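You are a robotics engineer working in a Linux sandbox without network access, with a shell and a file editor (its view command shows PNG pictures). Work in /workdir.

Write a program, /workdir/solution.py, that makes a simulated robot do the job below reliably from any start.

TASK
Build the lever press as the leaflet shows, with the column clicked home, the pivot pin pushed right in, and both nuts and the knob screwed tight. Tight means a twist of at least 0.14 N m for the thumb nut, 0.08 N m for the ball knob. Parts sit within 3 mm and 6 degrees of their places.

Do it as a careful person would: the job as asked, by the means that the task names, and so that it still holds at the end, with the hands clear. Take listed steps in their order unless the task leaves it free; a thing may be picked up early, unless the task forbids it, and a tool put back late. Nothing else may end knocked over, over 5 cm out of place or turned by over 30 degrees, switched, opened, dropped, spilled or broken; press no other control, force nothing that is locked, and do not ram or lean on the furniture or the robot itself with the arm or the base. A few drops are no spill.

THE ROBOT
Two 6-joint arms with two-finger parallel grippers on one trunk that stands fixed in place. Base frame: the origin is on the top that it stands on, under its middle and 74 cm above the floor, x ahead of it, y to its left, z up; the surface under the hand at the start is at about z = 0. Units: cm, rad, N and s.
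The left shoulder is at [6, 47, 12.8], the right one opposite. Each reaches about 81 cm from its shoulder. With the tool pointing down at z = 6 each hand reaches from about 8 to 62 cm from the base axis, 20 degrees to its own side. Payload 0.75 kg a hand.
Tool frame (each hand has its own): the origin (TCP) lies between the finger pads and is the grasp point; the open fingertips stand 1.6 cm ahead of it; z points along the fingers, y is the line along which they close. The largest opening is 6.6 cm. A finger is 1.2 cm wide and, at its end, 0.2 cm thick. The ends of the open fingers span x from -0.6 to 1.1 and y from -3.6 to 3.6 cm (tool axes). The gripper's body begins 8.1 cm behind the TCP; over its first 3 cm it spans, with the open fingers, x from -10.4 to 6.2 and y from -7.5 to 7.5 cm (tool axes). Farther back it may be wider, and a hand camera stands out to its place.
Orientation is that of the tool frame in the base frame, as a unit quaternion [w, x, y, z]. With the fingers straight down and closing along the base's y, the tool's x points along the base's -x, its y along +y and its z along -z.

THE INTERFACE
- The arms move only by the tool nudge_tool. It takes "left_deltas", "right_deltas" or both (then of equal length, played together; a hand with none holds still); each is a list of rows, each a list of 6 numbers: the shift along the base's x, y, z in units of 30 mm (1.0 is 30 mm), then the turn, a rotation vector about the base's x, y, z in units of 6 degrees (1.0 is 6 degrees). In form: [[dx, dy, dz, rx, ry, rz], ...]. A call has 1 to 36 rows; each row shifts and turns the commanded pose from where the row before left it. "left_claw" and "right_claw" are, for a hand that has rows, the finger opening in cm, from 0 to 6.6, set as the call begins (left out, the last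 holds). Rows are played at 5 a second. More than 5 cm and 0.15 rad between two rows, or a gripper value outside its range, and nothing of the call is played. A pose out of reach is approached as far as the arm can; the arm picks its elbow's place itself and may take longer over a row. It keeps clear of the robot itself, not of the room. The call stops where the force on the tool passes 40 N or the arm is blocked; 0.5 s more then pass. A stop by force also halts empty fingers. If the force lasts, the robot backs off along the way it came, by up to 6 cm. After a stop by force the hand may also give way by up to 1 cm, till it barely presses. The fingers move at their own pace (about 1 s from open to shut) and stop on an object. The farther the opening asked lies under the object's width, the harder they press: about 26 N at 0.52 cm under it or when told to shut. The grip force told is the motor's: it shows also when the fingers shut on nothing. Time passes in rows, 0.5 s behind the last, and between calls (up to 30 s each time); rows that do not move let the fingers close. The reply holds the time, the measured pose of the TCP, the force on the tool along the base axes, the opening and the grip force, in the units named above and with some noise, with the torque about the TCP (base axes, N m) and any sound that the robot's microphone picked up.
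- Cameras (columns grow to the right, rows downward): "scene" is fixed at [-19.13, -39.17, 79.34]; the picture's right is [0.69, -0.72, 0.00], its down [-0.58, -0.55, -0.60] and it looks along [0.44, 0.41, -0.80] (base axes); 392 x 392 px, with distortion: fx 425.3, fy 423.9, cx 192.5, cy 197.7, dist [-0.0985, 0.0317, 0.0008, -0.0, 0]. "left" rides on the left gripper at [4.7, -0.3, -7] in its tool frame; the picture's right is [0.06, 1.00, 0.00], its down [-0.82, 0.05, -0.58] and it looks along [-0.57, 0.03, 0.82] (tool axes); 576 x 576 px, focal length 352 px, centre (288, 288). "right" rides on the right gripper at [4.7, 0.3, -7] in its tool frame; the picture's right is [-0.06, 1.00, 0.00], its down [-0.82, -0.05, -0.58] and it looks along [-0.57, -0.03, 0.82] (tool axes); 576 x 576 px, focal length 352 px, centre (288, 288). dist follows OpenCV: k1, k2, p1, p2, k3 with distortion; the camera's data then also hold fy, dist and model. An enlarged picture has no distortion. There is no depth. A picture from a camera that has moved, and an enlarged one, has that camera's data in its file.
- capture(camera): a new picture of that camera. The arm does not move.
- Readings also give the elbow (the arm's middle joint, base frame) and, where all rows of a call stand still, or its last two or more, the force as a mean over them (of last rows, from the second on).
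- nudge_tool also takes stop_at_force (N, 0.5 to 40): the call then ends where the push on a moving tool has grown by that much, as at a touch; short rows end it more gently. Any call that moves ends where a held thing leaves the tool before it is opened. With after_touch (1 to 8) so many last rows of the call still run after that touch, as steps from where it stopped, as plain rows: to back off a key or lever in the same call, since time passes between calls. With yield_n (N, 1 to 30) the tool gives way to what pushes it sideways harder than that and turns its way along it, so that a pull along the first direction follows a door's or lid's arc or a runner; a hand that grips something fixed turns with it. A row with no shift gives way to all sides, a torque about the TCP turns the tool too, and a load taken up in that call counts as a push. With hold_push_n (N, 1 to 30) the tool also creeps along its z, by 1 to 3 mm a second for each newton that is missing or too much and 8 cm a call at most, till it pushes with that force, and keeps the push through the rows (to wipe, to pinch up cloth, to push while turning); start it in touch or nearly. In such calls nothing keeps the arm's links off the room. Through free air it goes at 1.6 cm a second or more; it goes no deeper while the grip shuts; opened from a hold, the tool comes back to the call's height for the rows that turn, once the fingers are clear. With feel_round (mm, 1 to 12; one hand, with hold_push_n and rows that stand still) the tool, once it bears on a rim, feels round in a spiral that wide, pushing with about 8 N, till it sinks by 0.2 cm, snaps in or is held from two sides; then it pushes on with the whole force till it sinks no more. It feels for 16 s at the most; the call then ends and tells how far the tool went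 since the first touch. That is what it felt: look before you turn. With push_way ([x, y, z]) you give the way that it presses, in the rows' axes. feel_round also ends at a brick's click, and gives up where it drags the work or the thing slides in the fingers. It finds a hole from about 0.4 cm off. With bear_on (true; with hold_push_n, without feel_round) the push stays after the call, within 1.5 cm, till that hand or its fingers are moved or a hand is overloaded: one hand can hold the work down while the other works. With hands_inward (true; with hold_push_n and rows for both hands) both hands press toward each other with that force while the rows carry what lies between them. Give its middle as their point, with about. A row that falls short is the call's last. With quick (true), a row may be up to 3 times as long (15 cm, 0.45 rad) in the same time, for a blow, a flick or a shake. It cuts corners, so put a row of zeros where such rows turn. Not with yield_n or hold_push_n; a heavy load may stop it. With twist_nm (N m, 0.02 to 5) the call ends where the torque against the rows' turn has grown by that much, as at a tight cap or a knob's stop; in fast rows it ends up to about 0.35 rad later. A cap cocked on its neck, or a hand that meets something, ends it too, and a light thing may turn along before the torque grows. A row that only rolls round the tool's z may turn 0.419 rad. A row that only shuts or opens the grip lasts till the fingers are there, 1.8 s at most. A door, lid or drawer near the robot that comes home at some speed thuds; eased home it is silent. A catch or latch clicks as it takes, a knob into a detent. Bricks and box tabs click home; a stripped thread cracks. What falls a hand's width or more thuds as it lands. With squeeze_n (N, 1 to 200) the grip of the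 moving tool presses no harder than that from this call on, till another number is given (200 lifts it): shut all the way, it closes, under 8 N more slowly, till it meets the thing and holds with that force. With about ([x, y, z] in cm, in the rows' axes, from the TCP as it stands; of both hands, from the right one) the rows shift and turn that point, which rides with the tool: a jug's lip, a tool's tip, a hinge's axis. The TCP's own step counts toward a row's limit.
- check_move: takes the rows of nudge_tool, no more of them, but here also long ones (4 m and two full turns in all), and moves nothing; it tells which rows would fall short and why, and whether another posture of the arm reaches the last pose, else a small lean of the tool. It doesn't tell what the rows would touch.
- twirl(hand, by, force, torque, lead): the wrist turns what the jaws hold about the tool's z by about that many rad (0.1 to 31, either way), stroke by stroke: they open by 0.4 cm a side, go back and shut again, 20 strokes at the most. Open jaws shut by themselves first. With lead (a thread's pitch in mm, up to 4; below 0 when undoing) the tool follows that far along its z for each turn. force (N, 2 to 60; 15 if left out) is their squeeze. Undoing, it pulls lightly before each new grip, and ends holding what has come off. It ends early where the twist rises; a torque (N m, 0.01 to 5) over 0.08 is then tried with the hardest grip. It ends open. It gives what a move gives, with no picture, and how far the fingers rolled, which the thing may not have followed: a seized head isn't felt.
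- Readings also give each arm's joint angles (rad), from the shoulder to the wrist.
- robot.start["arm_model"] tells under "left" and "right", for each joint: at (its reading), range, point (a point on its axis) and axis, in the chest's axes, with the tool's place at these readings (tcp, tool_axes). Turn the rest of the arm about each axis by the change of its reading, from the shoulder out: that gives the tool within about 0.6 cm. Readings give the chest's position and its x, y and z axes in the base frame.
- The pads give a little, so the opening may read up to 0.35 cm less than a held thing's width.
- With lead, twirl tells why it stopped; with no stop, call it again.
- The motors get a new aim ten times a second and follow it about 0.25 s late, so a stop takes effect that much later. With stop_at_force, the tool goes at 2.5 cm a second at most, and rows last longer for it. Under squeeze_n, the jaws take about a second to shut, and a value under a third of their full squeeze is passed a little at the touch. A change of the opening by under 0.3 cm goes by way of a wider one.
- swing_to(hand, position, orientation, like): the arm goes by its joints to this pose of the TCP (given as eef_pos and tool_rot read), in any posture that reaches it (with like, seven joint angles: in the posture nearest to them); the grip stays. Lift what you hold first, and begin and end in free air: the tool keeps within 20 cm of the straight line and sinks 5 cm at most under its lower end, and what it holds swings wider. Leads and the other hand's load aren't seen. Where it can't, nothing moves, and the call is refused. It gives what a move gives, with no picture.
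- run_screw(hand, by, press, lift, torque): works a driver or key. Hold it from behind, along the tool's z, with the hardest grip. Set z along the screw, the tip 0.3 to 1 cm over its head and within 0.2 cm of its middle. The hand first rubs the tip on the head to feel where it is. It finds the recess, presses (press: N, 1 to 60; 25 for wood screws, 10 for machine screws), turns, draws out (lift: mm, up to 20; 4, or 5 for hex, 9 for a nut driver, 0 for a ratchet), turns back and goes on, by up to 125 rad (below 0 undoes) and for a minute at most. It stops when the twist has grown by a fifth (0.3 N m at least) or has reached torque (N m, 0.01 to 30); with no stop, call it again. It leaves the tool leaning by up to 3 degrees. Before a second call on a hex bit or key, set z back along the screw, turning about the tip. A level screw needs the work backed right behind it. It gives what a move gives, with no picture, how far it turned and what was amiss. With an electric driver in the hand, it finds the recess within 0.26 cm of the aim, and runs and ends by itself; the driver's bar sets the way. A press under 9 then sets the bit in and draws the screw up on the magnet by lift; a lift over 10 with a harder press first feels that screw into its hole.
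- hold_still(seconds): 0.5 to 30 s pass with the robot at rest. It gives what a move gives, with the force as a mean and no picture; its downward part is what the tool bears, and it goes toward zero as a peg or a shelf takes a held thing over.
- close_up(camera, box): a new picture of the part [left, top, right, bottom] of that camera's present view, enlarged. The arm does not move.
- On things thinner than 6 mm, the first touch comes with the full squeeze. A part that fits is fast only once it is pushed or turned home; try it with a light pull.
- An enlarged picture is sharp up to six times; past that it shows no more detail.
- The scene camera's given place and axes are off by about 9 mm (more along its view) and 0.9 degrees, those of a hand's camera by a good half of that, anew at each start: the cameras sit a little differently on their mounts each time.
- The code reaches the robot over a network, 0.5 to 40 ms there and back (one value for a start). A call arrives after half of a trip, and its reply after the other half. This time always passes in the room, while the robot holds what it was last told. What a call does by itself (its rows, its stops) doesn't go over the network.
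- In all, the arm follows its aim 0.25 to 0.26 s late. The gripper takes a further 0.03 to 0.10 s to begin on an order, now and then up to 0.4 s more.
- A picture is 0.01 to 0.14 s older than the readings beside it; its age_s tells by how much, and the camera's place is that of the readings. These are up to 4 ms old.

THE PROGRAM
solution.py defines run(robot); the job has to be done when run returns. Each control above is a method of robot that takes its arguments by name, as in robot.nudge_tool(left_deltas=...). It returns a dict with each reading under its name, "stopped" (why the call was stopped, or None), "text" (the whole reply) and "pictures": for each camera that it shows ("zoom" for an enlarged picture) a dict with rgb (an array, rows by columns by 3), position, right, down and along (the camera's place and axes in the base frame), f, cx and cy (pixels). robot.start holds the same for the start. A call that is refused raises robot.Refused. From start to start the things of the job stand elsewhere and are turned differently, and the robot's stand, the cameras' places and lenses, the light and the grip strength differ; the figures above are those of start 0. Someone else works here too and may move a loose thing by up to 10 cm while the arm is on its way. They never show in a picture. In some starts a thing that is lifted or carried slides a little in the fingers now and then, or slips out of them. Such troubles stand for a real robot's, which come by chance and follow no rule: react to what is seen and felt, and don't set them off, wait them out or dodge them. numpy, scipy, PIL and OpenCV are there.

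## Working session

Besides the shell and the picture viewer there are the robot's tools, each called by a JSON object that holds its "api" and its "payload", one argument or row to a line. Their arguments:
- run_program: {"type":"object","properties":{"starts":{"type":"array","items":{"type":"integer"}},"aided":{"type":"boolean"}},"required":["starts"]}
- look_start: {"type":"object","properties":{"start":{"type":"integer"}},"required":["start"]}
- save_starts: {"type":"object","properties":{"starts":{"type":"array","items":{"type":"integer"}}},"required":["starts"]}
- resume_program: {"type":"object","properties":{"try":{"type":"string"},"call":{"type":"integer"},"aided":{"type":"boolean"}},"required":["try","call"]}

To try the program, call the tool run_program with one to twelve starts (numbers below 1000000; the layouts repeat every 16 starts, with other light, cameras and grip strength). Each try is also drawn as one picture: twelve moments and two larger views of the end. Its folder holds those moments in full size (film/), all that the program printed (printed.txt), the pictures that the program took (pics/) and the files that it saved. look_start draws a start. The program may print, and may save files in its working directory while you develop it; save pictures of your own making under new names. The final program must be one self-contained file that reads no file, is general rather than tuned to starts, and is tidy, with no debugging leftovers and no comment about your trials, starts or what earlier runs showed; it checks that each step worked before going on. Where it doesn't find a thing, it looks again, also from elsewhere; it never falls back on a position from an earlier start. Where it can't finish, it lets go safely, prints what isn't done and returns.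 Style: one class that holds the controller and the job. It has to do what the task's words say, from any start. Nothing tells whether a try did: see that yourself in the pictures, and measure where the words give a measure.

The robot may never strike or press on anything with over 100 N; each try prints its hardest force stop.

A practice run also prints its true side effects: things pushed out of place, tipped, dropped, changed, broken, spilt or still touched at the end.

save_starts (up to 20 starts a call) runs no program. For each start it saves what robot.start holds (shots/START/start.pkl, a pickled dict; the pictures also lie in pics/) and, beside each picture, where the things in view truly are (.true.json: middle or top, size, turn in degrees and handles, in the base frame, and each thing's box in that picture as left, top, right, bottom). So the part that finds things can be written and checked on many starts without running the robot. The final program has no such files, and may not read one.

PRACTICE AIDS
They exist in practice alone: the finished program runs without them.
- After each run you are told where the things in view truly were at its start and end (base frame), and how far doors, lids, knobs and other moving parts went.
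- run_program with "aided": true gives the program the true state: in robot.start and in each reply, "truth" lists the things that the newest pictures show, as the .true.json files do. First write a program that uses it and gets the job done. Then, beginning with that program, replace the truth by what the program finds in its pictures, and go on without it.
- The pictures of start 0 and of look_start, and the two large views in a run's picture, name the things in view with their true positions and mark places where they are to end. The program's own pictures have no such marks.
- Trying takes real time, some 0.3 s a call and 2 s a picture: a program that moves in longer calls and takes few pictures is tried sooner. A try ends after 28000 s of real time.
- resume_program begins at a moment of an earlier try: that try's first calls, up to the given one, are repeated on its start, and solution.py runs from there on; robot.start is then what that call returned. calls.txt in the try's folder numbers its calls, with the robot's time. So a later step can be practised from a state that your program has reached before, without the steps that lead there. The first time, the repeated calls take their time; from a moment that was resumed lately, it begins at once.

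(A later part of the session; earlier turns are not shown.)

```bash
cd /workdir; cat src/f_sight.py
```

```text
    # ------------------------------------------------------------ seeing

    def look(self, arm):
        picture = self.ask("capture", camera=arm.name)["pictures"][arm.name]
        return Bag(**vars(lens_of(picture)), rgb=np.array(picture["rgb"], np.uint8)[..., :3].copy(), arm=arm, joints=arm.joints,
                   opening=arm.opening, eye=arm.tool @ arm.mount, doubt=np.diag((2.5 * SLACK) ** 2), slack=np.zeros(6), fits=[])

    def feet(self):
        return [(FOOT, frame((arm.shoulder + arm.errors[12:15]) * [1, 1, 0])) for arm in self.arms]

    def scenery(self, *without):
        """Shapes and poses of all that stands on the table."""
        things = [(t.shape, t.pose) for t in self.things if t.pose is not None and t not in without]
        return [*things, (POST, frame()), *self.feet()]

    def screens(self, view, *without):
        """What may hide a thing, in the camera's frame."""
        back, arm = inv(view.eye), view.arm
        standing = self.scenery(*without, *(thing for thing in self.things if self.root(thing).lost))
        bodies = finger_bodies(inv(arm.mount), view.opening - 0.15) + [(shape, back @ pose) for shape, pose in standing]
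        if arm.load and arm.load not in without:
            bodies.append((arm.load.shape, inv(arm.mount) @ arm.hold))
        return bodies

    def find_mount(self, arm, views):
        """Places the camera on the hand by the outline of the open fingers, and takes the table's colour."""
        pair = make_shape([carry(pose, finger.solids[0]) for finger, pose in finger_bodies(frame(), 6.6)])
        pair.edges = pair.edges[pair.edges[:, 2] > -3.5] * (np.arange(18) != 15)
        given, lever = inv(arm.mount), adjoint(arm.mount)
        spread = lever * MOUNT_SPREAD ** 2 @ lever.T
        blend = Bag(**vars(arm.lens), rgb=np.sort([view.rgb for view in views], axis=0)[2 * len(views) // 3])
        fit = max((snap(blend, pair, start, spread, reach=0.4, anchor=given) for depth in np.arange(-2.5, 2.6, 0.5)
                   for start in slide(blend, pair, [frame(depth * Z) @ given], 1.2, count=2)), key=lambda f: f.score)
        arm.mount = arm.seen_mount = inv(fit.pose)
        arm.mount_weight = 0.3 * lever.T @ fit.information @ lever + np.diag(MOUNT_SPREAD ** -2)
        arm.table = np.median(np.vstack([blurred(view, 0.8)[self.bare(view)][::50].copy() for view in views]), 0)

    def bare(self, view, *without):
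        """The pixels that look at the table and at nothing known on it."""
        back = inv(view.eye)
        known = cv2.dilate(silhouettes(view, self.screens(view, *without)), np.ones((11, 11)))
        return (silhouettes(view, [(WORKTOP, back)]) > 0) & (known == 0)

    def calibrate(self, views):
        """Adjusts the arms' errors, the camera mounts and the places of the things to all that the views show."""
        marks = [thing for thing in self.things if not self.root(thing).lost]
        first = 46 + 3 * len(marks)
        size = first + 6 * len(views)
        for last in (False, False, False, True):
            weight = np.diag(np.concatenate([*[ARM_SPREAD ** -2, np.zeros(6)] * 2, np.full(first - 46, 0.01),
                                             *[SLACK ** -2] * len(views)]))
            for k, arm in enumerate(self.arms):
                weight[23 * k + 17:23 * k + 23, 23 * k + 17:23 * k + 23] = arm.mount_weight
            pull = -weight @ np.concatenate([*(np.append(a.errors, twist_of(inv(a.seen_mount) @ a.mount)) for a in self.arms),
                                             np.zeros(first - 46), *(view.slack for view in views)])
            levers = np.zeros((len(views), 6, size))
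            for k, view in enumerate(views):
                own = 23 * self.arms.index(view.arm)
                view.eye = tool_at(view.arm, view.joints) @ view.arm.mount @ step(view.slack)
                levers[k, :, own:own + 23] = eye_jacobian(view.arm, view.joints)
                levers[k, :, first + 6 * k:first + 6 * k + 6] = np.eye(6)
                for thing, fit in view.fits:
                    expected, column = inv(view.eye) @ thing.pose, 46 + 3 * marks.index(thing)
                    miss = twist_of(inv(expected) @ fit.pose)
                    lever = -adjoint(inv(expected)) @ levers[k]
                    lever[:, column:column + 3] = np.eye(6)[:, [0, 1, 5]]
                    trust = tempered(fit)
                    trust = trust / (1 + (miss @ trust @ miss / 16) * fit.checked)
                    fit.checked = True
                    weight += lever.T @ trust @ lever
                    pull += lever.T @ trust @ miss
            if last:
                break
            change = np.linalg.solve(weight, pull)
            for arm, part in zip(self.arms, change[:46].reshape(2, 23)):
                arm.errors, arm.mount = arm.errors + part[:17], arm.mount @ step(part[17:])
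                arm.tool = tool_at(arm, arm.joints)
            for thing, (x, y, yaw) in zip(marks, change[46:first].reshape(-1, 3)):
                thing.pose = thing.pose @ frame((x, y, 0), rot(Z * yaw))
            for view, part in zip(views, change[first:].reshape(-1, 6)):
                view.slack = view.slack + part
        covariance = np.linalg.inv(weight)
        for view, lever in zip(views, levers):
            view.doubt = lever @ covariance @ lever.T

    def rate(self, view, thing, fit, screens):
        """Weighs a fit's score by how much of the thing shows and has the right colour."""
        fit.score *= min(1.0, fit.length / 7)
        points = carry(fit.pose, thing.shape.core)
        pixels = project(view, points)
        shown = ((pixels > 0) & (pixels < view.size - 1)).all(1) & ~screened(points, screens)
        if shown.any():
            share = coloured(sample(blurred(view, 0.8), pixels[None, shown]) - view.arm.table, thing.kind.colour).mean()
            fit.score *= min(1.0, 0.3 + 0.3 * thing.worked + share)
        return fit

    def match(self, view, thing, pose, wander=0.1):
        """Fits a thing where it is expected to stand, give or take `wander` cm."""
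        shape, seen, screens = thing.shape, inv(view.eye) @ pose, self.screens(view, thing)
        if thing.lost and not thing.host:
            screens += [(rider.shape, seen @ inv(thing.pose) @ rider.pose) for rider in self.family(thing) if rider is not thing]
        lever = adjoint(inv(seen))
        spread = lever @ view.doubt @ lever.T + level_spread(pose, wander, wander / shape.radius + 0.02)
        sigma = np.sqrt(np.linalg.eigvalsh(spread[:3, :3])[-1])
        starts = [seen] * int(sigma < 0.3) + slide(view, shape, [seen], 0.2 + 2.2 * sigma, screens, 1 + (sigma > 0.8))
        fits = [self.rate(view, thing, snap(view, shape, start, spread, screens, anchor=seen), screens) for start in starts or [seen]]
        return max(fits, key=lambda fit: fit.score - 0.01 * (norm((fit.pose - seen)[:3, 3]) / sigma) ** 2)

    def showing(self, view, thing, pose):
        """How well a view shows a thing at that pose: the share of it that is seen, and more when it is near."""
        points = carry(inv(view.eye) @ pose, thing.shape.core)
        pixels = project(view, points)
        shown = (points[:, 2] > 5) & ((pixels > 5) & (pixels < view.size - 6)).all(1)
        if shown.any():
            shown &= ~screened(points, self.screens(view, thing))
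        least = 0.55 if thing.shape.radius < 4 else 0.35 if thing.shape.radius < 10 else 0.2
        return (shown.mean() > least) * shown.mean() * view.f / max(points[:, 2].mean(), 5)

    def seeds(self, thing, views, *floors):
        """Places on the table or the floors where a patch of the thing's colour and size shows, with their views."""
        found, sides = [], thing.shape.high - thing.shape.low
        for view in views:
            for pixel, area in zip(*blobs(view, view.arm.table, thing.kind.colour, self.bare(view, thing, *floors))):
                way = view.eye[:3, :3] @ rays(view, pixel)
                distance = (sides[2] / 2 - view.eye[2, 3]) / min(way[2], -0.01)
                size = np.log(area * (distance / view.f) ** 2 / (0.4 * sides @ np.roll(sides, 1)))
                if -1.8 < size < 1.4 and distance < 60:
                    found.append((abs(size) + distance / 30, view, view.eye[:3, 3] + way * distance))
        return [entry[1:] for entry in sorted(found, key=lambda entry: entry[0])]

    def guesses(self, view, thing, place, downs, lean):
        """Likely poses of a thing near that place with one of those sides down, give or take `lean`; the best first."""
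        shape, back, screens, eye = thing.shape, inv(view.eye), self.screens(view, thing), view.eye[:3, 3]
        found = []
        for down in downs:
            turns = thing.kind.turns if abs(down[2]) > 0.99 else 1
            yaws = np.arange(0, 2 * PI / turns, min(0.3, 0.9 / shape.radius)) if turns else [0]
            poses = [back @ resting(shape, down, yaw, place) for yaw in yaws]
            height, best = carry(view.eye @ poses[0], shape.middle)[2], Bag(score=0)
            for start in slide(view, shape, poses, 0.6 + 0.4 * shape.radius, screens):
                start = along_ray(view.eye @ start, shape.middle, eye, height)
                lever = adjoint(inv(back @ start))
                spread = lever @ view.doubt @ lever.T + level_spread(start, 1.0, 0.15, lean)
                fit = self.rate(view, thing, snap(view, shape, back @ start, spread, screens, 0.4), screens)
                best = fit if fit.score > best.score else best
            if best.score:
                pose = view.eye @ best.pose
                pose = grounded(shape, pose, -pose[2, :3] if lean else down, eye)
                found += [(best.score, pose), (best.score, half_turned(shape, pose))][:1 + (turns == 1)]
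        return sorted(found, key=lambda entry: -entry[0])[:8]

    def lodged(self, thing, pose, eye, floors):
        """Draws a pose toward the eye until it no longer cuts into one of the floors."""
        for _ in range(30):
            if not floors or gaps([(thing.shape, pose)], [(floor.shape, floor.pose) for floor in floors]).min() > -0.2:
                break
            pose = frame(0.25 * unit(eye - carry(pose, thing.shape.middle))) @ pose
        return pose

    def support(self, thing, pose, views, wander):
        """How well the views that should show a thing at that pose bear it out. A pose that explains more edges is worth more."""
        shares = [(self.showing(view, thing, pose), view) for view in views]
        fits = [(share, view, self.match(view, thing, pose, wander)) for share, view in shares if share > 0]
        total = sum(share for share, _, _ in fits) + 2
        score = (sum(share * fit.score for share, _, fit in fits) + 0.6) / total
        length = sum(share * fit.length for share, _, fit in fits) / total
        return Bag(pose=pose, fits=fits, score=score, worth=(score - 0.25) * length ** 0.5)

    def discover(self, thing, views, seeds, downs=(-Z,), floors=(), lean=0.0):
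        """The pose that the views bear out best: near one of the seeds, where the thing last was, or in its holder."""
        holder, tried = self.named["holder"], []
        haunts = [thing.pose, holder.pose @ IN_HOLDER[thing.name]] if thing.name in IN_HOLDER else [thing.pose]
        best = max((self.support(thing, pose, views, 0.3) for pose in haunts), key=lambda find: find.score)
        others = self.scenery(*floors, *(other for other in self.things if self.root(other).lost))
        for view, place in seeds:
            if best.score > 0.62 and (len(downs) == 1 or len(tried) > 2):
                break
            if sum(norm(place - other) < 1.5 for other in tried) < 2 + (len(downs) > 1):
                tried.append(place)
                wander = 0.15 + 40 * np.sqrt(view.doubt[3, 3] + view.doubt[4, 4])
                for score, pose in self.guesses(view, thing, place, downs, lean):
                    pose = self.lodged(thing, pose, view.eye[:3, 3], floors)
                    if score > max(best.score - 0.1, 0.33) and (not floors or gaps([(thing.shape, pose)], others).min() > -0.6):
                        find = self.support(thing, pose, views, wander)
                        same = norm(carry(pose, thing.shape.middle) - carry(best.pose, thing.shape.middle)) < 2
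                        best = max(best, find, key=lambda f: f.worth if same and len(downs) > 1 else f.score)
        return best

    def find_leaflet(self, views):
        """The leaflet faces the robot; it stands where its rim lies on edges and its print inside the rim."""
        leaflet = self.named["leaflet"]
        places = np.stack(np.meshgrid(np.arange(36, 72, 0.8), np.arange(-26, 26, 0.8), 0), -1).reshape(-1, 1, 3)
        edges = leaflet.shape.edges[::9]
        outward = unit(np.cross(edges[:, 3:6], [-0.88, 0, 0.47]))
        outward *= np.sign(((edges[:, :3] - leaflet.shape.middle) * outward).sum(1))[:, None]
        yaws = np.arange(-6, 7, 3) * DEG
        scores = np.zeros((len(yaws), len(places)))
        for view in views:
            hidden = cv2.dilate(silhouettes(view, self.screens(view, leaflet)), np.ones((15, 15)))[::4, ::4]
            strength = np.pad((edge_maps(view, (0, 0), view.size // 4, 4).max(0) * (hidden == 0))[1:-1, 1:-1], 1)
            for score, yaw in zip(scores, yaws):
                for offset, weight in ((0, 1), (-2, 0.3), (1.6, -0.7), (3, -0.6)):
                    points = carry(inv(view.eye), places + (edges[:, :3] + offset * outward) @ rot(Z * yaw).T)
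                    score += weight * sample(strength, project(view, points) / 4).sum(1)
        yaw, place = np.unravel_index(scores.argmax(), scores.shape)
        leaflet.pose, leaflet.lost = frame(places[place, 0], rot(Z * yaws[yaw])), False

    def survey(self):
        """Looks over the whole table with both hands, finds the kit and learns the arms' errors from it."""
        views = []
        for arm in self.arms:
            self.drive(arm, joint_line(arm.goal, backward(arm, polar_pose(arm, *PARK))), free=False)
            self.aim_at(arm, arm.goal)
        for arm in self.arms:
            for entry in SURVEY:
                with suppress(Setback):
                    self.drive(arm, joint_line(arm.goal, backward(arm, polar_pose(arm, *entry))))
                views.append(self.look(arm))
            self.find_mount(arm, views[-len(SURVEY):])
        self.calibrate(views)
        for thing in sorted(self.things, key=lambda t: PLAINEST_FIRST.index(t.name)):
            if thing.name == "leaflet":
                self.find_leaflet(views)
            elif thing.name in IN_HOLDER:
                self.attach(thing, thing.host, IN_HOLDER[thing.name])
            elif (find := self.discover(thing, views, self.seeds(thing, views)[:40])).score > 0.42:
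                self.adopt(thing, find)
                for _, view, fit in find.fits:
                    view.fits += [(thing, fit)] * int(fit.score > 0.45)
                self.calibrate(views)

    def adopt(self, thing, find):
        self.note("found", thing.name, round(find.score, 2), carry(find.pose, thing.shape.middle), find.pose[2, :3])
        self.move_to(thing, find.pose)
        thing.lost = False

    def look_from(self, arm, tool):
        """A view from that tool pose, between the open fingers; None if there is no way there."""
        self.make_way(arm)
        path = self.route(arm, tool)
        if path:
            self.drive(arm, path)
            if arm.claw < 6.6:
                self.set_claw(arm, 6.6, 2)
            return self.look(arm)

    def views_of(self, thing, way, count=3):
        """Takes views of a thing from several sides, first from where a shift along that way shows best."""
        middle, eyes = carry(thing.pose, thing.shape.middle), []
        for arm in sorted(self.arms, key=lambda a: norm(a.tool[:3, 3] - middle)):
            for tool in self.viewpoints(arm, thing, way):
                eye = unit((tool @ arm.mount)[:3, 3] - middle)
                if all(norm(eye - other) > 0.6 for other in eyes) and (view := self.look_from(arm, tool)):
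                    eyes.append(eye)
                    yield view
                if len(eyes) == count:
                    return

    def examine(self, thing, floors):
        """Looks closely at where a thing seems to be, and finds whether and how it lies there."""
        middle = carry(thing.pose, thing.shape.middle)
        views = list(self.views_of(thing, thing.pose[2, :3], 5 if thing.shape.ball else 3))
        seeds = [seed for seed in self.seeds(thing, views, *floors) if norm((seed[1] - middle)[:2]) < 3 + thing.shape.radius]
        find = self.discover(thing, views, seeds[:6], thing.kind.rests, floors)
        self.note("examined", thing.name, round(find.score, 2), carry(find.pose, thing.shape.middle), find.pose[2, :3])
        if find.score < 0.62 and thing.kind.host:
            leaning = self.discover(thing, views, seeds[:2], leanings(thing.kind.turns), floors, 0.12)
            self.note("leaning", thing.name, round(leaning.score, 2), carry(leaning.pose, thing.shape.middle), leaning.pose[2, :3])
            find = leaning if leaning.score > find.score + 0.07 else find
        if thing.shape.ball:
            centre = thing.shape.ball[0]
            flat = flat_side([(view, carry(fit.pose, centre)) for _, view, fit in find.fits])
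            find.pose = frame(carry(find.pose, centre), rot(swing(-Z, flat))) @ frame(-centre)
        for _, view, fit in find.fits:
            self.note(view, thing, fit, find.pose)
        return find

    def seek(self, thing):
        """Looks for a thing again, first near where it last was and then all over the table."""
        floors = [t for t in self.things if t.name in ("base", "holder") and thing.kind.host and not t.lost]
        outlooks = [(arm, frame(3 * Z) @ polar_pose(arm, *entry)) for arm in self.arms for entry in SURVEY]
        best, views, examined = Bag(score=0.45, pose=thing.pose), [], []
        for arm, tool in sorted(outlooks, key=lambda outlook: norm((carry(outlook[1], (-10, 0, 27)) - thing.pose[:3, 3])[:2])):
            if best.score > 0.58:
                break
            if view := self.look_from(arm, tool):
                views.append(view)
                seeds = [seed for seed in self.seeds(thing, [view], *floors) if all(norm(seed[1] - old) > 2.5 for old in examined)]
                hint = self.discover(thing, views[-2:], seeds[:6], thing.kind.rests, floors)
                place = carry(hint.pose, thing.shape.middle)
                if hint.score > 0.36 and all(norm(place - old) > 2.5 for old in examined):
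                    examined.append(place)
                    self.move_to(thing, hint.pose)
                    best = max(best, self.examine(thing, floors), key=lambda find: find.score)
        self.move_to(thing, best.pose)
        if best.score == 0.45:
            raise Setback(f"the {thing.name} is nowhere to be seen")
        self.adopt(thing, best)

    def lose(self, view, thing):
        """Notes that a thing is missing from the view, alone or together with what it sat on."""
        while thing.host and self.spot(view, thing.host) is None:
            thing = thing.host
        thing.lost, thing.done = True, thing.done and not thing.host
        return Setback(f"the {thing.name} is not where it was")

    def move_to(self, thing, pose):
        """Notes a new pose for a thing and for all that is joined to it."""
        for member in self.family(thing):
            if member is not thing and (thing.done or not thing.host):
                member.pose = pose @ inv(thing.pose) @ member.pose
        thing.pose = pose

    def attach(self, thing, host, seat):
        thing.host, thing.pose, thing.lost = host, host.pose @ seat, False

    def root(self, thing):
        return self.root(thing.host) if thing.host else thing

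    def family(self, thing):
        return [t for t in self.things if t.pose is not None and self.root(t) is self.root(thing)]

    def vantage(self, arm, thing, tool):
        """That tool pose, or one a little aside from which more of the thing shows."""
        best, obstacles, room = Bag(length=-1, tool=tool), self.scenery(), None
        across = unit(tool[:3, 1] * [1, 1, 0])
        for x, y in ((0, 0), (3, 0), (-3, 0), (0, 3), (0, -3), (2, 3), (2, -3), (-2, 3), (-2, -3)):
            moved = frame(x * np.cross(Z, across) + y * across) @ tool
            joints = joints_for(arm, moved)
            gap = gaps(arm_bodies(arm, joints), obstacles, 1.5).min()
            room = gap if room is None else room
            if in_range(joints) and gap >= room:
                view = Bag(**vars(arm.lens), arm=arm, eye=moved @ arm.mount, opening=arm.opening)
                length = outline(view, thing.shape, inv(view.eye) @ thing.pose, self.screens(view, thing)).weight.sum()
                if length / (1 + 0.05 * np.hypot(x, y)) > best.length:
                    best = Bag(length=length / (1 + 0.05 * np.hypot(x, y)), tool=moved)
        return best.tool

    def viewpoints(self, arm, thing, way):
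        """Tool poses from which a shift of the thing along that way (in its own axes) shows, the best first."""
        found, obstacles = [], self.scenery() + [(TABLE, frame())]
        middle, distance = carry(thing.pose, thing.shape.middle), 14 + 0.7 * thing.shape.radius
        for yaw, tilt, farther in [(y, t, f) for y in np.arange(12) * PI / 6 for t in (-0.3, 0, 0.3) for f in (0, 7)]:
            tool = frame(middle, rot(Z * yaw) @ rot(Y * (PI - tilt))) @ frame(-carry(arm.mount, Z * (distance + farther)))
            joints = joints_for(arm, tool)
            if in_range(joints) and joints[2] > STRETCHED and gaps(arm_bodies(arm, joints, 6.6), obstacles, 2.0).min() > 1.8:
                view = Bag(**vars(arm.lens), arm=arm, eye=tool @ arm.mount, opening=6.6)
                seen = inv(view.eye) @ thing.pose
                line = outline(view, thing.shape, seen, self.screens(view, thing), 100)
                found.append((line.weight @ abs(trace(view, line, seen)[2][:, :3] @ way) / (1 + strain(joints)), tool))
        return [tool for _, tool in sorted(found, key=lambda entry: -entry[0])]

    def shortfall(self, view, thing):
        """How far a part lies from its place on its host; endless if it doesn't show there."""
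        seen, entry = self.spot(view, self.named[thing.kind.host]), thing.kind
        if seen is None:
            return np.inf
        home, screens = inv(view.eye) @ seen @ thing.seat, self.screens(view, thing)
        loose, starts = abs(entry.way), [frame(-entry.way * gap) for gap in np.arange(0, entry.depth + 0.5, 0.4)]
        if thing.name == "lever":
            loose, starts = X + 0.5 * Z, starts + [step([x, 0, 0.3, 0, 0.08, 0]) for x in (-0.8, -0.4, 0.4, 0.8)]
        spread = np.append(0.05 + 0.3 * loose ** 3, [0.02, 0.02, 0.02])
        fits = [self.rate(view, thing, snap(view, thing.shape, home @ start, spread, screens, 0.25), screens) for start in starts]
        fit = max(fits, key=lambda f: f.score + 0.02 * (f is fits[0]))
        self.note(view, thing, fit, seen @ thing.seat)
        if fit.score < 0.4:
            return np.inf
        thing.offset = inv(home) @ fit.pose
        return norm(thing.offset[:3, 3] * loose)

    def inspect(self, thing):
        """Measures how far a part is from home, from further sides if the first view leaves doubt."""
        self.attach(thing, self.named[thing.kind.host], thing.seat)
        found, thing.lost = [np.inf], True
        for view in self.views_of(thing, X if thing.name == "lever" else thing.kind.way):
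            found.append(self.shortfall(view, thing))
            if found[-1] < SEATED or np.isfinite(found).sum() > 1:
                break
        covered = any(self.root(later) is self.root(thing) for later in self.parts[self.parts.index(thing) + 1:-1])
        thing.gap = 0.0 if covered else min(found)
        thing.lost, thing.done = thing.gap == np.inf, thing.worked and thing.gap < SEATED + 0.04 * len(thing.tried[1:4])
        self.note("gap", np.array(found[1:]), self.true(thing))
        if not thing.lost and not thing.done:
            thing.pose = thing.pose @ thing.offset

    def follow(self, view, thing, seen):
        """Refines where this arm saw a thing a moment ago; None if it is no longer there."""
        fit = snap(view, thing.shape, inv(view.eye) @ seen, FOLLOW_SPREAD, self.screens(view, thing), 0.2)
        self.note(view, thing, fit, seen)
        return view.eye @ fit.pose if fit.score > 0.4 or fit.length < 5 else None

    def spot(self, view, thing):
        """Where a standing thing shows, as this arm reckons, or None. All that is joined to it is moved along."""
        fit = self.match(view, thing, thing.pose, 0.15)
        if fit.score < 0.6:
            wide = self.match(view, thing, thing.pose, 0.8)
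            fit = wide if wide.score > fit.score + 0.08 else fit
        self.note(view, thing, fit)
        if fit.score < 0.38:
            return None
        seen, middle, thing.lost = view.eye @ fit.pose, thing.shape.middle, False
        axes = rot(Z * heading(seen @ inv(thing.pose)) * (thing.kind.turns > 0 or thing.host is None))
        self.move_to(thing, frame((carry(seen, middle) - axes @ carry(thing.pose, middle)) * [1, 1, 0], axes) @ thing.pose)
        return seen

    def check_hold(self, view):
        """Measures how the load lies between the fingers: as it was grasped, unless it has plainly slid."""
        arm, thing = view.arm, view.arm.load
        back, screens = inv(arm.mount), self.screens(view, thing)
        lever = adjoint(inv(arm.hold) @ frame(PAD))
        fit = snap(view, thing.shape, back @ arm.hold, lever * HOLD_SPREAD ** 2 @ lever.T, screens, 0.2, back @ arm.grasp)
        if fit.score < 0.68:
            loose, reach = lever * (HOLD_SPREAD * [5, 1, 5, 2, 3, 2]) ** 2 @ lever.T, 1.2 if fit.score > 0.4 else 2.2
            pivoted = [back @ pivot(Y * angle) @ arm.grasp for angle in np.arange(-15, 16) / 10]
            starts = slide(view, thing.shape, pivoted, reach, screens) + slide(view, thing.shape, [back @ arm.grasp], reach, screens, 2)
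            other = max((snap(view, thing.shape, start, loose, screens, 0.3, min(pivoted, key=lambda p: norm((p - start)[:3, :3])))
                         for start in starts), key=lambda f: f.score, default=fit)
            if other.score > fit.score + 0.05 + 1 / (other.length + 1):
                fit, arm.grasp = other, arm.mount @ other.pose
                self.note("SLID", self.true(thing))
        self.note(view, thing, fit)
        arm.hold = arm.mount @ fit.pose

    def note(self, *what):
        pass
```

```bash
cd /workdir; cat src/g_plan.py; cat build.py
```

```text
    # ------------------------------------------------------------ choosing grips

    def grips(self, thing):
        """Each arm with each hold on a thing, the best first. Weight that hangs off the pads would turn it in them."""
        found, weight = [], thing.shape.core.mean(0)
        for hold in holds(thing.name):
            overhang = abs(np.cross(carry(hold.pose, weight) - PAD, hold.pose[:3, :3] @ thing.pose[2, :3])[1])
            cost = 0.7 * hold.rank + 0.04 * hold.askew + 0.6 * overhang + 0.7 * thing.tried.count((hold.rank, hold.tilt))
            found += [Bag(arm=arm, hold=hold, cost=cost, turns=[]) for arm in self.arms]
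        return sorted(found, key=lambda grip: grip.cost)

    def sidestep(self, thing, pose):
        """The shift that draws a thing away from an arm's shoulder, close to which it can't be lifted straight."""
        offsets = np.vstack([carry(pose, thing.shape.skin) - arm.shoulder for arm in self.arms]) * [1, 1, 0]
        nearest = offsets[np.argmin(norm(offsets, axis=1))]
        return unit(nearest) * np.clip(13 - norm(nearest), 0, 2.5)

    def stance(self, arm, thing, hold, pose, retreat=None, camera=None, banks=(0,)):
        """The best of the like turns in which a thing at that pose can be held, with room to come and go."""
        options, obstacles = [], self.scenery(thing)
        retreat = 3 * Z + self.sidestep(thing, pose) if retreat is None else retreat
        for spin, bank in [(spin, bank) for spin in thing.kind.spins for bank in banks]:
            tool = pose @ spin @ inv(hold.pose) @ pivot(X * bank)
            if tool[2, 2] < 0.1 and off_table(tool, hold.opening):
                tools = [tool, frame(retreat) @ tool, frame(retreat + 2 * Z) @ tool, tool @ frame(-4 * Z)]
                joints = np.array([joints_for(arm, each) for each in tools])
                if in_range(joints):
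                    aside = 0 if camera is None else 2 * (1 - tool[:3, 0] @ camera)
                    options.append(Bag(cost=strain(joints) + 0.03 * joints[0, 5] ** 2 + aside + 3 * abs(tool[2, 1]),
                                       pose=tool @ hold.pose, tools=tools))
        best = Bag(cost=np.inf)
        for option in sorted(options, key=lambda o: o.cost):
            if option.cost >= best.cost:
                break
            hands = [hand_bodies(tool, hold.opening - 0.1) for tool in option.tools]
            fingers = gaps([body for hand in hands for body in hand[:2]], obstacles).min()
            palm = gaps([body for hand in hands for body in hand[2:]], obstacles + [(TABLE, frame())]).min()
            option.cost += max(1.2 - fingers, 0) * 2 + max(2 - palm, 0) * 2
            if fingers > 0 and palm > 0.5 and option.cost < best.cost:
                if gaps(hands[0], self.feet(), 10.0).min() < 9:
                    option.cost += self.squeeze(arm, option.tools, hold.opening)
                best = option if option.cost < best.cost else best
        return best

    def squeeze(self, arm, tools, opening):
        """The cost of tool poses so near the arm's foot that the robot barely allows them, or not at all."""
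        if not arm.load and abs(arm.claw - opening) > 0.3:
            self.set_claw(arm, opening)
        inward = unit((arm.shoulder - tools[0][:3, 3]) * [1, 1, 0])
        over = joint_line(arm.goal, drawn_in(arm, tools[-1], 24, 70), 5)
        for cost, margin in ((np.inf, -0.3 * Z), (3, 0.6 * (inward - Z))):
            if not self.allowed(arm, over + [joints_for(arm, frame(margin) @ tool) for tool in tools[::-1]], alone=True):
                return cost
        return 0

    def grips_at(self, thing, pose, among, bound=np.inf, count=12, **demands):
        """The best of the grips that also serve at this pose, each with the turn that it needs there."""
        found = []
        for grip in among:
            if grip.cost < bound:
                stance = self.stance(grip.arm, thing, grip.hold, pose, **demands)
                if grip.cost + stance.cost < bound:
                    found.append(Bag(arm=grip.arm, hold=grip.hold, cost=grip.cost + stance.cost,
                                     turns=[*grip.turns, inv(pose) @ stance.pose]))
                    found = sorted(found, key=lambda each: each.cost)[:count]
                    bound = found[-1].cost if len(found) == count else bound
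        return found

    def fitting(self, thing, among, bound=np.inf, count=6):
        """The best of the grips with which a part can be put in its place, with that place in the hand's view."""
        host, entry, fit = self.named[thing.kind.host], thing.kind, []
        axes, mouth = host.pose[:3, :3], np.maximum(entry.way, 0) * entry.depth + 2 * entry.way
        for grip in among:
            arm, hold = grip.arm, grip.hold
            pixel = project(arm.lens, carry(inv(arm.mount) @ hold.pose, mouth))
            if (abs(pixel / arm.lens.size - 0.5) < 0.42).all() and (thing.name not in TWISTS or hold.tilt == hold.rank == 0):
                fit.append(Bag(arm=arm, hold=hold, turns=grip.turns,
                               cost=grip.cost + 2 * hold.rank + 0.04 * hold.askew + (hold.askew / 25) ** 2))
        return self.grips_at(thing, host.pose @ thing.seat @ entry.lead, sorted(fit, key=lambda grip: grip.cost), bound, count,
                             retreat=-axes @ entry.way * (entry.depth + 0.3),
                             camera=None if entry.camera is None else axes @ entry.camera)

    def awkwardness(self, pose):
        """How hard the press would be to build with its base at that pose."""
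        base, before, total = self.named["base"], [thing.pose for thing in self.things], 0.0
        base.pose = pose
        for thing in self.parts:
            own = min(self.arms, key=lambda arm: norm(thing.pose[:3, 3] - arm.shoulder))
            thing.pose = self.named[thing.kind.host].pose @ thing.seat
            grips = [grip for grip in self.grips(thing) if grip.hold.askew < 50]
            for grip in grips:
                grip.cost += (grip.arm is not own) * (9 if thing.name in IN_HOLDER else 2)
            cost = 0.3 * norm(thing.pose[:3, 3] - own.shoulder)
            total += min([cost] + [found.cost for found in self.fitting(thing, grips, cost, 1)]) ** 2 / 8
        for thing, old in zip(self.things, before):
            thing.pose = old
        return total

    def base_route(self):
        """Free steps that slide the base to where the press is easier to build; none if it stands well enough."""
        base = self.named["base"]
        obstacles = self.scenery(base)
        need = np.minimum(gaps([(base.shape, base.pose)], obstacles), 1.8) - 0.1
        best = Bag(cost=self.awkwardness(base.pose) - 3, cell=(0, 0, 0), route=[])
        border, met = [best], {best.cell}
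        for _ in range(6):
            here = min(border, key=lambda node: node.cost, default=best)
            border = [node for node in border if node is not here]
            for move in np.vstack([np.eye(3), -np.eye(3)]):
                x, y, yaw = cell = tuple(here.cell + move)
                pose = frame((3 * x, 3 * y, 0)) @ base.pose @ turn(Z * 0.3 * yaw)
                if cell not in met and (gaps([(base.shape, pose)], obstacles) > need).all():
                    border.append(Bag(cost=self.awkwardness(pose) + 0.7 * len(here.route), cell=cell, route=[*here.route, pose]))
                met.add(cell)
            best = min([best, *border], key=lambda node: node.cost)
            if all(node.cost > best.cost + 2 for node in border):
                break
        return best.route

    def clearings(self, thing, down):
        """Poses in which a thing can lie on a free spot with that side down, each with a cost.
        Spots with room round them and between the arms come first."""
        shape, obstacles, spots = thing.shape, self.scenery(thing), []
        radius = norm(carry(resting(shape, down, 0, 0 * Z), shape.corners)[:, :2], axis=1).max()
        disc = make_shape([lathe(0, 0, (0.5, radius), (8, radius), sides=12)], spacing=0.6)
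        places = [np.array([x, y, 0.0]) for x in range(8, 42, 3) for y in range(-33, 34, 3)]
        rooms = [gaps([(disc, frame(place))], obstacles).min() for place in places]
        costs = [max(norm(place - arm.shoulder) for arm in self.arms) - 3 * room for place, room in zip(places, rooms)]
        for k in np.argsort(costs):
            if rooms[k] > 0.8 and all(norm(places[k] - other) > 5 + 0.2 * len(spots) for other in spots):
                spots.append(places[k])
        turns = thing.kind.turns if abs(down[2]) > 0.99 else 1
        return [(0.4 * rank, resting(shape, down, yaw, spot)) for rank, spot in enumerate(spots)
                for yaw in (np.arange(0, 2 * PI / turns, PI / 6) if turns else [0])]

    def relay(self, thing, rest, takes, onward, best):
        """Improves on a plan, if it can, by laying the thing down where one of the onward grips can take it up."""
        takes = [grip for grip in takes if rest in grip.hold.lies][:5]
        for extra, stop in self.clearings(thing, thing.kind.rests[rest]) if takes and onward else []:
            extra += (8 if thing.name in IN_HOLDER else 2) + 3 * (rest > 0)
            for second in self.grips_at(thing, stop, onward, best.cost - extra - takes[0].cost, 1):
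                for best in self.grips_at(thing, stop, takes, best.cost - extra - second.cost, 1):
                    best.cost, best.stop = best.cost + second.cost + extra, stop
        return best

    def plan(self, thing):
        """The best grip for taking a part to its place or, where that serves better, first to a free spot,
        on which it is stood up or at least laid more handily."""
        grips = self.grips(thing)
        for banks in ((0,), (-0.2, 0.2)):
            takes = self.grips_at(thing, thing.pose, grips, count=16, banks=banks)
            best = (self.fitting(thing, takes, count=1) or [Bag(cost=np.inf)])[0]
            best.stop = None
            for rest in range(len(thing.kind.rests)):
                if rest == 0 or best.cost > 12 and thing.pose[2, 2] < 0.9:
                    there = [grip for grip in grips if rest in grip.hold.lies]
                    standing = [grip for grip in there if rest and 0 in grip.hold.lies]
                    best = self.relay(thing, rest, takes, standing or self.fitting(thing, there), best)
            if best.cost < np.inf:
                best.take, best.give = best.turns
                return best
        thing.lost = not thing.host
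        raise Setback(f"there is no grip that takes the {thing.name} to its place")

    # ------------------------------------------------------------ taking and giving

    def grasp(self, thing, plan):
        arm, hold = plan.arm, plan.hold
        reach = plan.take @ inv(hold.pose)
        self.make_way(arm)
        self.set_claw(arm, hold.opening, 2)
        self.travel(arm, self.vantage(arm, thing, thing.pose @ reach @ frame(-5 * Z)))
        seen = self.spot(view := self.look(arm), thing)
        if seen is not None:
            self.glide(arm, seen @ reach @ frame(-4 * Z))
            self.glide(arm, seen @ reach @ frame(-2 * Z), 0.5)
            seen = self.follow(view := self.look(arm), thing, seen)
        if seen is not None:
            self.settle(arm, seen @ reach @ frame(-2 * Z), within=(0.1, 0.15))
            self.glide(arm, seen @ reach, 0.4, free=False)
            seen = self.follow(view := self.look(arm), thing, seen)
        if seen is None:
            raise self.lose(view, thing)
        if norm((arm.tool - seen @ reach)[:3, 3]) < 0.7:
            self.set_claw(arm, 0)
        self.note("took", (arm.tool - seen @ reach)[:3, 3], arm.opening)
        if abs(arm.opening - hold.width + 0.1) > 0.35:
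            thing.lost = not thing.host
            raise Setback(f"the fingers missed the {thing.name}")
        miss = twist_of(frame(-PAD) @ inv(arm.tool) @ seen @ reach @ frame(PAD))
        arm.hold = arm.grasp = frame(PAD) @ step(miss * [1, 0, 1, 0, 1, 0]) @ frame(-PAD) @ hold.pose
        arm.load, thing.pose, thing.host, thing.worked = thing, None, None, False

    def lift(self, arm, toppled):
        """Raises the load until it hangs free, even if it swings down, and looks how it lies in the fingers."""
        longest = norm(carry(arm.hold, arm.load.shape.corners) - PAD, axis=1).max()
        aside = self.sidestep(arm.load, arm.tool @ arm.hold)
        if norm(aside) > 0.3:
            self.glide(arm, frame(aside + 0.6 * Z) @ arm.tool, 0.5, free=False)
        self.glide(arm, frame(max(4.5, toppled * (longest + 1 - arm.tool[2, 3])) * Z) @ arm.tool)
        self.check_hold(self.look(arm))

    def enter(self, thing, plan):
        """Lines the load up with its place and starts it in. Gives the load's pose once it is home."""
        arm, host, depth = plan.arm, self.named[thing.kind.host], thing.kind.depth
        out, tip, hover = -host.pose[:3, :3] @ thing.kind.way, np.maximum(thing.kind.way, 0) * depth, thing.kind.hover
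        seat, thing.gap, thing.turned = thing.seat @ thing.kind.lead @ plan.give, np.inf, 0.0

        def over(seen, gap):
            return frame(out * (depth + gap)) @ seen @ seat @ inv(arm.hold)

        for _ in range(5):
            self.travel(arm, self.vantage(arm, host, over(host.pose, hover + 1.65)))
            view = self.look(arm)
            self.check_hold(view)
            slid = twist_of(frame(-PAD) @ arm.hold @ inv(plan.hold.pose) @ frame(PAD))
            limits = (0.3, 0.5, 0.08) if thing.name in TWISTS else (1.5, 1.5, 0.5) if thing.name in IN_HOLDER else (0.6, 0.55, 0.25)
            if (abs(slid[::2]) > limits).any() and len(thing.tried) < 5:
                raise Setback(f"the {thing.name} has slid in the fingers")
            seen = self.spot(view, host)
            if seen is None:
                raise self.lose(view, host)
            thing.near = True
            self.glide(arm, over(seen, hover + 1.45))
            self.glide(arm, over(seen, hover + 0.15), 0.4)
            view = self.look(arm)
            self.check_hold(view)
            seen = self.follow(view, host, seen)
            if seen is None:
                continue
            home = seen @ seat
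            self.settle(arm, over(seen, hover), carry(arm.hold, tip), (0.045, 0.15), out)
            self.note("settled", carry(arm.tool @ arm.hold, tip) - carry(home, tip), self.true(thing))
            started, arm.exit = over(seen, -0.7), out * (depth + 0.5)
            self.glide(arm, started, 0.25, free=False)
            for sway in (2.5, 4):
                self.note("entered", carry(arm.tool @ arm.hold, tip) - carry(home, tip), self.true(thing))
                if (arm.tool - started)[:3, 3] @ out > 0.4:
                    self.wiggle(arm, started, -out, 4, sway)
            self.check_hold(self.look(arm))
            self.note("entered", carry(arm.tool @ arm.hold, tip) - carry(home, tip), self.true(thing))
            pose = arm.tool @ arm.hold
            if (carry(pose, tip) - carry(home, tip)) @ out < depth - 0.27 and norm(rotvec(inv(home) @ pose)) < 0.1:
                return home
            arm.goal, arm.exit = arm.joints, 0 * Z
            self.glide(arm, frame(1.5 * out) @ arm.tool, 0.4, free=False)
        raise Setback(f"the {thing.name} would not go in")

    def let_go(self, arm):
        """Opens the fingers and draws back. The load counts as missing until it has been seen again."""
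        thing, arm.load, arm.exit = arm.load, None, 0 * Z
        thing.pose, thing.lost, arm.goal, arm.sense = arm.tool @ arm.hold, True, arm.joints, np.zeros(6)
        self.drive(arm, [arm.joints], free=False)
        self.set_claw(arm, arm.opening + 1.4)
        self.glide(arm, arm.tool @ frame(-4.5 * Z), 0.6)

    def refuge(self, arm, *stops):
        """A pose in which the load can be put down as it is held: one of the stops, or on a free spot, upright if possible."""
        thing, hold = arm.load, Bag(pose=arm.hold, opening=min(arm.opening + 1.5, 6.6))
        for down in (None, *thing.kind.rests, arm.hold[2, :3]):
            best = Bag(cost=12, pose=None)
            for extra, stop in [(0, stop) for stop in stops] if down is None else self.clearings(thing, down):
                if extra < best.cost:
                    stance = self.stance(arm, thing, hold, frame(0.3 * Z) @ stop)
                    stance.cost += extra
                    best = stance if stance.cost < best.cost else best
            if best.pose is not None:
                return frame(-0.3 * Z) @ best.pose
        raise Setback(f"there is nowhere to put the {thing.name} down")

    def put_down(self, arm, *stops):
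        thing = arm.load
        for _ in range(3):
            pose, hold = self.refuge(arm, *stops), arm.hold
            self.travel(arm, frame(3 * Z) @ pose @ inv(hold))
            self.check_hold(self.look(arm))
            if norm(rotvec(inv(hold) @ arm.hold)) < 0.1:
                hold = arm.hold
                break
        thing.near = False
        self.glide(arm, frame(1.2 * Z) @ pose @ inv(hold), 0.5)
        self.glide(arm, frame(-0.3 * Z) @ pose @ inv(hold), 0.3, free=False)
        self.let_go(arm)
        thing.pose = pose
        if self.spot(view := self.look(arm), thing) is None:
            raise self.lose(view, thing)
import glob,sys
src=''.join(open(f).read() for f in sorted(glob.glob('/workdir/src/*.py')))
if len(sys.argv)>1:
    src="import os\nos.environ['OMP_NUM_THREADS']=os.environ['OPENBLAS_NUM_THREADS']='1'\n"+src+'\n\n'+open('/workdir/dev/tr.py').read()+open('/workdir/dev/common.py').read()+'\nARGS='+repr(sys.argv[2:])+'\n'+open(f'/workdir/dev/{sys.argv[1]}.py').read()
open('/workdir/solution.py','w').write(src)
import ast,builtins,re
def lint(src,final):
    import symtable
    top=symtable.symtable(src,'s','exec');G={s.get_name() for s in top.get_symbols() if s.is_assigned() or s.is_imported() or s.is_namespace()}|set(dir(builtins))
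    def walk(t):
        for s in t.get_symbols():
            if s.is_global() and s.get_name() not in G: print('UNDEFINED',s.get_name(),'in',t.get_name())
        for c in t.get_children(): walk(c)
    walk(top);tree=ast.parse(src)
    D={n.name for n in ast.walk(tree) if isinstance(n,ast.FunctionDef)};S={n.attr for n in ast.walk(tree) if isinstance(n,ast.Attribute) and isinstance(n.ctx,ast.Store)}
    for a in set(re.findall(r'self\.(\w+)',src))-D-S: print('NO ATTR',a)
    if final:
        for n in (G-set(dir(builtins)))|D:
            if len(re.findall(r'\b'+n+r'\b',src))<2: print('UNUSED',n)
lint(src,len(sys.argv)==1)
```

```bash
cd /workdir; cat src/c_vision.py
```

```text
# ---------------------------------------------------------------- fitting models to pictures

def lens_of(picture):
    return Bag(f=picture["f"], centre=np.array([picture["cx"], picture["cy"]]) - 0.5, size=np.array(np.shape(picture["rgb"])[1::-1]))


@lru_cache(maxsize=10)
def blurred(view, sigma):
    """The smoothed brightness and colour channels in which edges are sought."""
    logs = cv2.LUT(view.rgb, np.log(np.arange(20, 276, dtype=np.float32)))
    return cv2.GaussianBlur(cv2.transform(logs, np.array([[0.3, 0.5, 0.2], [0.8, -0.8, 0], [0.3, 0.3, -0.6]])), (0, 0), sigma)


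def project(view, points):
    return view.centre + view.f * points[..., :2] / np.maximum(points[..., 2:], 0.1)


def rays(view, pixels):
    flat = (np.asarray(pixels, float) - view.centre) / view.f
    return np.concatenate([flat, np.ones_like(flat[..., :1])], -1)


def sample(image, pixels):
    pixels = np.asarray(pixels, np.float32)
    return cv2.remap(image, pixels[..., 0], pixels[..., 1], cv2.INTER_LINEAR, borderMode=cv2.BORDER_REPLICATE)


def screened(points, screens):
    """Which points (camera frame) lie behind one of the screens, each a shape with its pose."""
    result = np.zeros(len(points), bool)
    ways = unit(points)
    for shape, pose in screens:
        middle = carry(pose, shape.middle)
        near = ~result & (norm(np.cross(ways, middle), axis=1) < shape.radius)
        if near.any():
            back = inv(pose)
            result[near] = hides(shape, carry(back, points[near]), back[:3, 3])
    return result


def outline(view, shape, pose, screens=(), most=500):
    """The model's edge points that show in the picture, with their directions and weights."""
    eye = inv(pose)[:3, 3]
    if shape.ball:
        middle, radius = shape.ball
        way, distance = unit(eye - middle), norm(eye - middle)
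        ring = lathe(0, 0, (0, 1), sides=72) @ rot(swing(Z, way)).T
        points = middle + way * radius ** 2 / distance + ring * radius * np.sqrt(max(1 - (radius / distance) ** 2, 0.01))
        along, weight, rim = np.cross(way, ring), np.full(72, radius * PI / 36), np.ones(72, bool)
        keep = points[:, 2] > 0
    else:
        edges = shape.edges
        rim = ((eye - edges[:, :3]) * edges[:, 6:9]).sum(1) * ((eye - edges[:, :3]) * edges[:, 9:12]).sum(1) < 0
        points, along, weight = edges[:, :3], edges[:, 3:6], np.where(rim, 1, edges[:, 15]) * edges[:, 16]
        keep = weight > 0
        screens = [(shape, pose), *screens]
    seen = carry(pose, points)
    pixels = project(view, seen)
    keep = np.flatnonzero(keep & (seen[:, 2] > 1) & ((pixels > 3) & (pixels < view.size - 4)).all(1))
    stride = len(keep) // (2 * most) + 1
    keep = keep[::stride]
    keep = keep[~screened(seen[keep], screens)]
    slant = norm(np.cross(unit(points[keep] - eye), along[keep]), axis=1)
    return Bag(points=points[keep], along=along[keep], weight=weight[keep] * slant * stride, rim=rim[keep])


def trace(view, line, pose):
    """Pixels and normals of an outline, and how a twist of the model moves it along the normals."""
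    points, along = carry(pose, line.points), line.along @ pose[:3, :3].T
    flat = points[:, :2] / points[:, 2:]
    normals = unit(along[:, :2] - flat * along[:, 2:])[:, ::-1] * [1, -1]
    shift = np.column_stack([normals, -(normals * flat).sum(1)]) * view.f / points[:, 2:] @ pose[:3, :3]
    return project(view, points), normals, np.hstack([shift, np.cross(line.points, shift)])


def saturate(contrast):
    return contrast ** 2 / (contrast ** 2 + 0.035 ** 2) * (0.7 + 0.3 * contrast / (contrast + 0.15))


def edge_candidates(view, pixels, normals, reach, sigma):
    """Offsets and strengths of the best edges along each normal."""
    offsets = np.arange(-reach - 2, reach + 3, dtype=float)
    lines = pixels[:, None] + offsets[:, None] * normals[:, None]
    beside = normals[:, None, ::-1] * [1, -1] * sigma * 1.5
    profile = sum(sample(blurred(view, sigma), lines + k * beside) for k in (-1, 0, 1)) / 3
    slope = norm(profile[:, 2:] - profile[:, :-2], axis=2) * 1.25 * np.hypot(sigma, 1)
    before, here, after = slope[:, :-2], slope[:, 1:-1], slope[:, 2:]
    peak = np.where((here > before) & (here >= after), here, 0)
    place = offsets[2:-2] + np.clip(0.5 * (after - before) / np.maximum(2 * here - before - after, 1e-9), -0.5, 0.5)
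    best = np.argsort(-peak, axis=1)[:, :5]
    return np.take_along_axis(place, best, 1), saturate(np.take_along_axis(peak, best, 1))


def edge_maps(view, low, high, shrink):
    """Edge strength in eight directions over a window of the picture, one cell per `shrink` pixels."""
    grid = np.stack(np.meshgrid(np.arange(low[0] - 1, high[0] + 1), np.arange(low[1] - 1, high[1] + 1)), -1) * shrink
    sigma = round(0.3 + 0.45 * shrink, 1)
    patch = sample(blurred(view, sigma), grid)
    gain = 1.25 * np.hypot(sigma, 1) / shrink
    dx, dy = (patch[1:-1, 2:] - patch[1:-1, :-2]) * gain, (patch[2:, 1:-1] - patch[:-2, 1:-1]) * gain
    xx, xy, yy = (dx * dx).sum(2), (dx * dy).sum(2), (dy * dy).sum(2)
    strength = saturate(np.sqrt(xx + yy))
    maps = []
    for angle in np.arange(8) * PI / 8:
        c, s = np.cos(angle), np.sin(angle)
        maps.append(strength * (((c * c * xx + 2 * c * s * xy + s * s * yy) / (xx + yy + 1e-9)) ** 4 - 0.15))
    return np.array(maps, np.float32)


def slide(view, shape, poses, reach, screens=(), count=3):
    """Slides each pose's outline over the picture by up to `reach` cm and returns the best matches."""
    distance = carry(poses[0], shape.middle)[2]
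    scale = view.f / distance
    shrink = max(1, round(max(scale * reach / 24, scale * shape.radius / 70)))
    cells = int(scale * reach / shrink) + 1
    traces = []
    for pose in poses:
        line = outline(view, shape, pose, screens, 130)
        if len(line.points) > 8:
            pixels, normals, _ = trace(view, line, pose)
            bins = np.round(np.arctan2(normals[:, 1], normals[:, 0]) * 8 / PI).astype(int) % 8
            traces.append((pose, np.round(pixels / shrink).astype(int), bins, line.weight / line.weight.sum()))
    if not traces:
        return []
    every = np.vstack([t[1] for t in traces])
    low = every.min(0) - cells
    maps = edge_maps(view, low, every.max(0) + cells + 1, shrink)
    windows = np.lib.stride_tricks.sliding_window_view(maps, (2 * cells + 1,) * 2, (1, 2))
    found = []
    for pose, pixels, bins, weight in traces:
        corner = pixels - cells - low
        score = np.tensordot(weight.astype(np.float32), windows[bins, corner[:, 1], corner[:, 0]], 1)
        peaks = np.argwhere(score == cv2.dilate(score, np.ones((5, 5))))
        middle = carry(pose, shape.middle)
        for row, column in peaks[np.argsort(-score[tuple(peaks.T)])[:count]]:
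            offset = np.array([column - cells, row - cells, 0]) * shrink * middle[2] / view.f
            found.append((score[row, column], frame(offset) @ pose))
    return [pose for _, pose in sorted(found, key=lambda f: -f[0])[:count]]


def snap(view, shape, pose, spread, screens=(), reach=0.3, anchor=None):
    """Pulls a model onto the edges within `reach` cm; `spread` (sigmas or a covariance) ties it to `anchor`."""
    anchor = pose if anchor is None else anchor
    spread = np.asarray(spread, float)
    tie = np.linalg.inv(spread) if spread.ndim == 2 else np.diag(spread ** -2)
    scale = view.f / max(carry(pose, shape.middle)[2], 3)
    fine = np.hypot(0.6, 0.012 * scale)
    widths = np.geomspace(max(reach * scale / 2, 1.5 * fine), fine, 9)
    for stage in (widths[:3], widths[3:6], widths[6:]):
        line = outline(view, shape, pose, screens)
        if len(line.points) < 8:
            return Bag(pose=pose, information=np.zeros((6, 6)), score=0.0, length=0.0)
        pixels, normals, jacobian = trace(view, line, pose)
        places, strengths = edge_candidates(view, pixels, normals, int(2.5 * stage[0]) + 2, 1.6 if scale > 70 else 0.8)
        base, change = twist_of(inv(anchor) @ pose), np.zeros(6)
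        for width in np.repeat(stage, 3):
            odds = strengths * np.exp(-0.5 * ((places - (jacobian @ change)[:, None]) / width) ** 2)
            share = odds * strengths / (odds.sum(1, keepdims=True) + 0.1) * line.weight[:, None] * 2 / (width * fine)
            information = jacobian.T * share.sum(1) @ jacobian
            change = np.linalg.solve(information + tie, jacobian.T @ (share * places).sum(1) - tie @ base)
        pose = pose @ step(change)
    miss = places - (jacobian @ change)[:, None]
    odds = strengths * np.exp(-0.5 * (miss / (1.5 * fine)) ** 2)
    return Bag(pose=pose, information=information, score=odds.max(1) @ line.weight / line.weight.sum(),
               length=line.weight.sum(), checked=False)


def tempered(fit):
    """A fit's information, allowing for small faults of the model."""
    eye = inv(fit.pose)[:3, 3]
    faults = np.diag([0.02] * 3 + [0.006] * 3) ** 2
    faults[:3, :3] += np.outer(eye, eye) * 0.008 ** 2
    return np.linalg.solve(np.eye(6) + fit.information @ faults, fit.information)


def level_spread(pose, shift, spin, lean=0.0):
    """The covariance of a thing that may slide and spin on the level, and lean."""
    up = np.outer(pose[2, :3], pose[2, :3])
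    return np.block([[(np.eye(3) - up) * shift ** 2 + up * (0.01 + 8 * lean) ** 2, 0 * up],
                     [0 * up, np.eye(3) * (0.002 + lean) ** 2 + up * spin ** 2]])


def along_ray(pose, point, eye, height):
    """Shifts a pose along the line of sight until one of its points is at that height."""
    way = carry(pose, point) - eye
    return frame(way * ((height - eye[2]) / min(way[2], -0.1) - 1)) @ pose


def grounded(shape, pose, down, eye):
    """The nearest pose that rests on the table and looks the same from the eye."""
    axes = rot(swing(pose[:3, :3] @ down, -Z)) @ pose[:3, :3]
    level = frame(carry(pose, shape.middle) - axes @ shape.middle, axes)
    return along_ray(level, shape.middle, eye, ((shape.corners - shape.middle) @ down).max())


def half_turned(shape, pose):
    middle = carry(pose, shape.middle)
    return frame(middle, rot(Z * PI)) @ frame(-middle) @ pose


def flat_side(balls):
    """The way that the knob's flat faces, given views with the ball's middle in each: where its dark hole shows,
    or where a cap is missing from its outline. If neither shows, the knob stands on it."""
    ways = unit(np.random.default_rng(0).normal(size=(4000, 3)))
    score = np.zeros(len(ways))
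    for view, middle in balls:
        local, light = ways @ view.eye[:3, :3], blurred(view, 0.8)[..., 0]
        facing, across = -local @ unit(middle), unit(np.cross(local, middle))
        ring = lathe(0, 0, (0, 1), sides=12)[:, :2] @ np.stack([across, np.cross(local, across)], 1)
        hole, face = (sample(light, project(view, middle + 1.22 * local[:, None] + radius * ring)) for radius in (0.3, 0.62))
        score += (facing > 0.25) * (np.clip(np.quantile(face, 0.25, axis=1) - hole.mean(1), -0.1, 0.6) - 0.12)
        within, cap, beyond = sample(light, project(view, middle + local[:, None] * [[1.1], [1.35], [1.65]])).T
        score += (abs(facing - 0.08) < 0.2) * np.clip(0.3 * (abs(cap - within) - abs(cap - beyond)) - 0.05, -0.2, 0.2)
    return unit(ways[np.argsort(score)[-3:]].sum(0)) if score.max() > 0.13 else -Z


def silhouettes(view, bodies):
    """A mask of the bodies, which are given in the camera's frame."""
    mask = np.zeros(view.size[::-1], np.uint8)
    for shape, pose in bodies:
        for solid in shape.solids:
            points = carry(pose, solid)
            front, behind = points[points[:, 2] > 1], points[points[:, 2] <= 1]
            if len(front):
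                cuts = [front + (point - front) * (front[:, 2:] - 1) / (front[:, 2:] - point[2]) for point in behind]
                cv2.fillConvexPoly(mask, cv2.convexHull(project(view, np.vstack([front, *cuts])).astype(np.int32)), 1)
    return mask


def coloured(values, colour):
    """Which channel values, taken relative to the table's, have that colour."""
    depth, hue = norm(values[..., 1:], axis=-1), np.arctan2(values[..., 2], values[..., 1]) / DEG % 360
    if colour == "steel":
        return depth < 0.15
    if colour == "dark":
        return (depth < 0.17) & (values[..., 0] < -0.3)
    low, high, least = {"red": (5, 36, 0.2), "wood": (46, 64, 0.18), "yellow": (62, 88, 0.22),
                        "green": (155, 200, 0.1), "blue": (225, 262, 0.17)}[colour]
    return (hue > low) & (hue < high) & (depth > least)


def blobs(view, table, colour, free):
    """Middles and areas (pixels) of the patches of that colour within a mask; grey things show by their edges."""
    values = blurred(view, 0.8) - table
    mask = coloured(values, colour) & free
    if colour in ("steel", "dark"):
        sharp = abs(values[..., 0] - cv2.GaussianBlur(values[..., 0], (0, 0), 2.0))
        edgy = ((cv2.GaussianBlur(sharp, (0, 0), 1.0) > 0.016) & free).astype(np.uint8)
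        mask &= cv2.morphologyEx(edgy, cv2.MORPH_CLOSE, np.ones((21, 21))) > 0
    mask = cv2.morphologyEx(mask.astype(np.uint8), cv2.MORPH_CLOSE, np.ones((5, 5)))
    _, _, stats, middles = cv2.connectedComponentsWithStats(mask)
    return middles[1:], stats[1:, cv2.CC_STAT_AREA]
```

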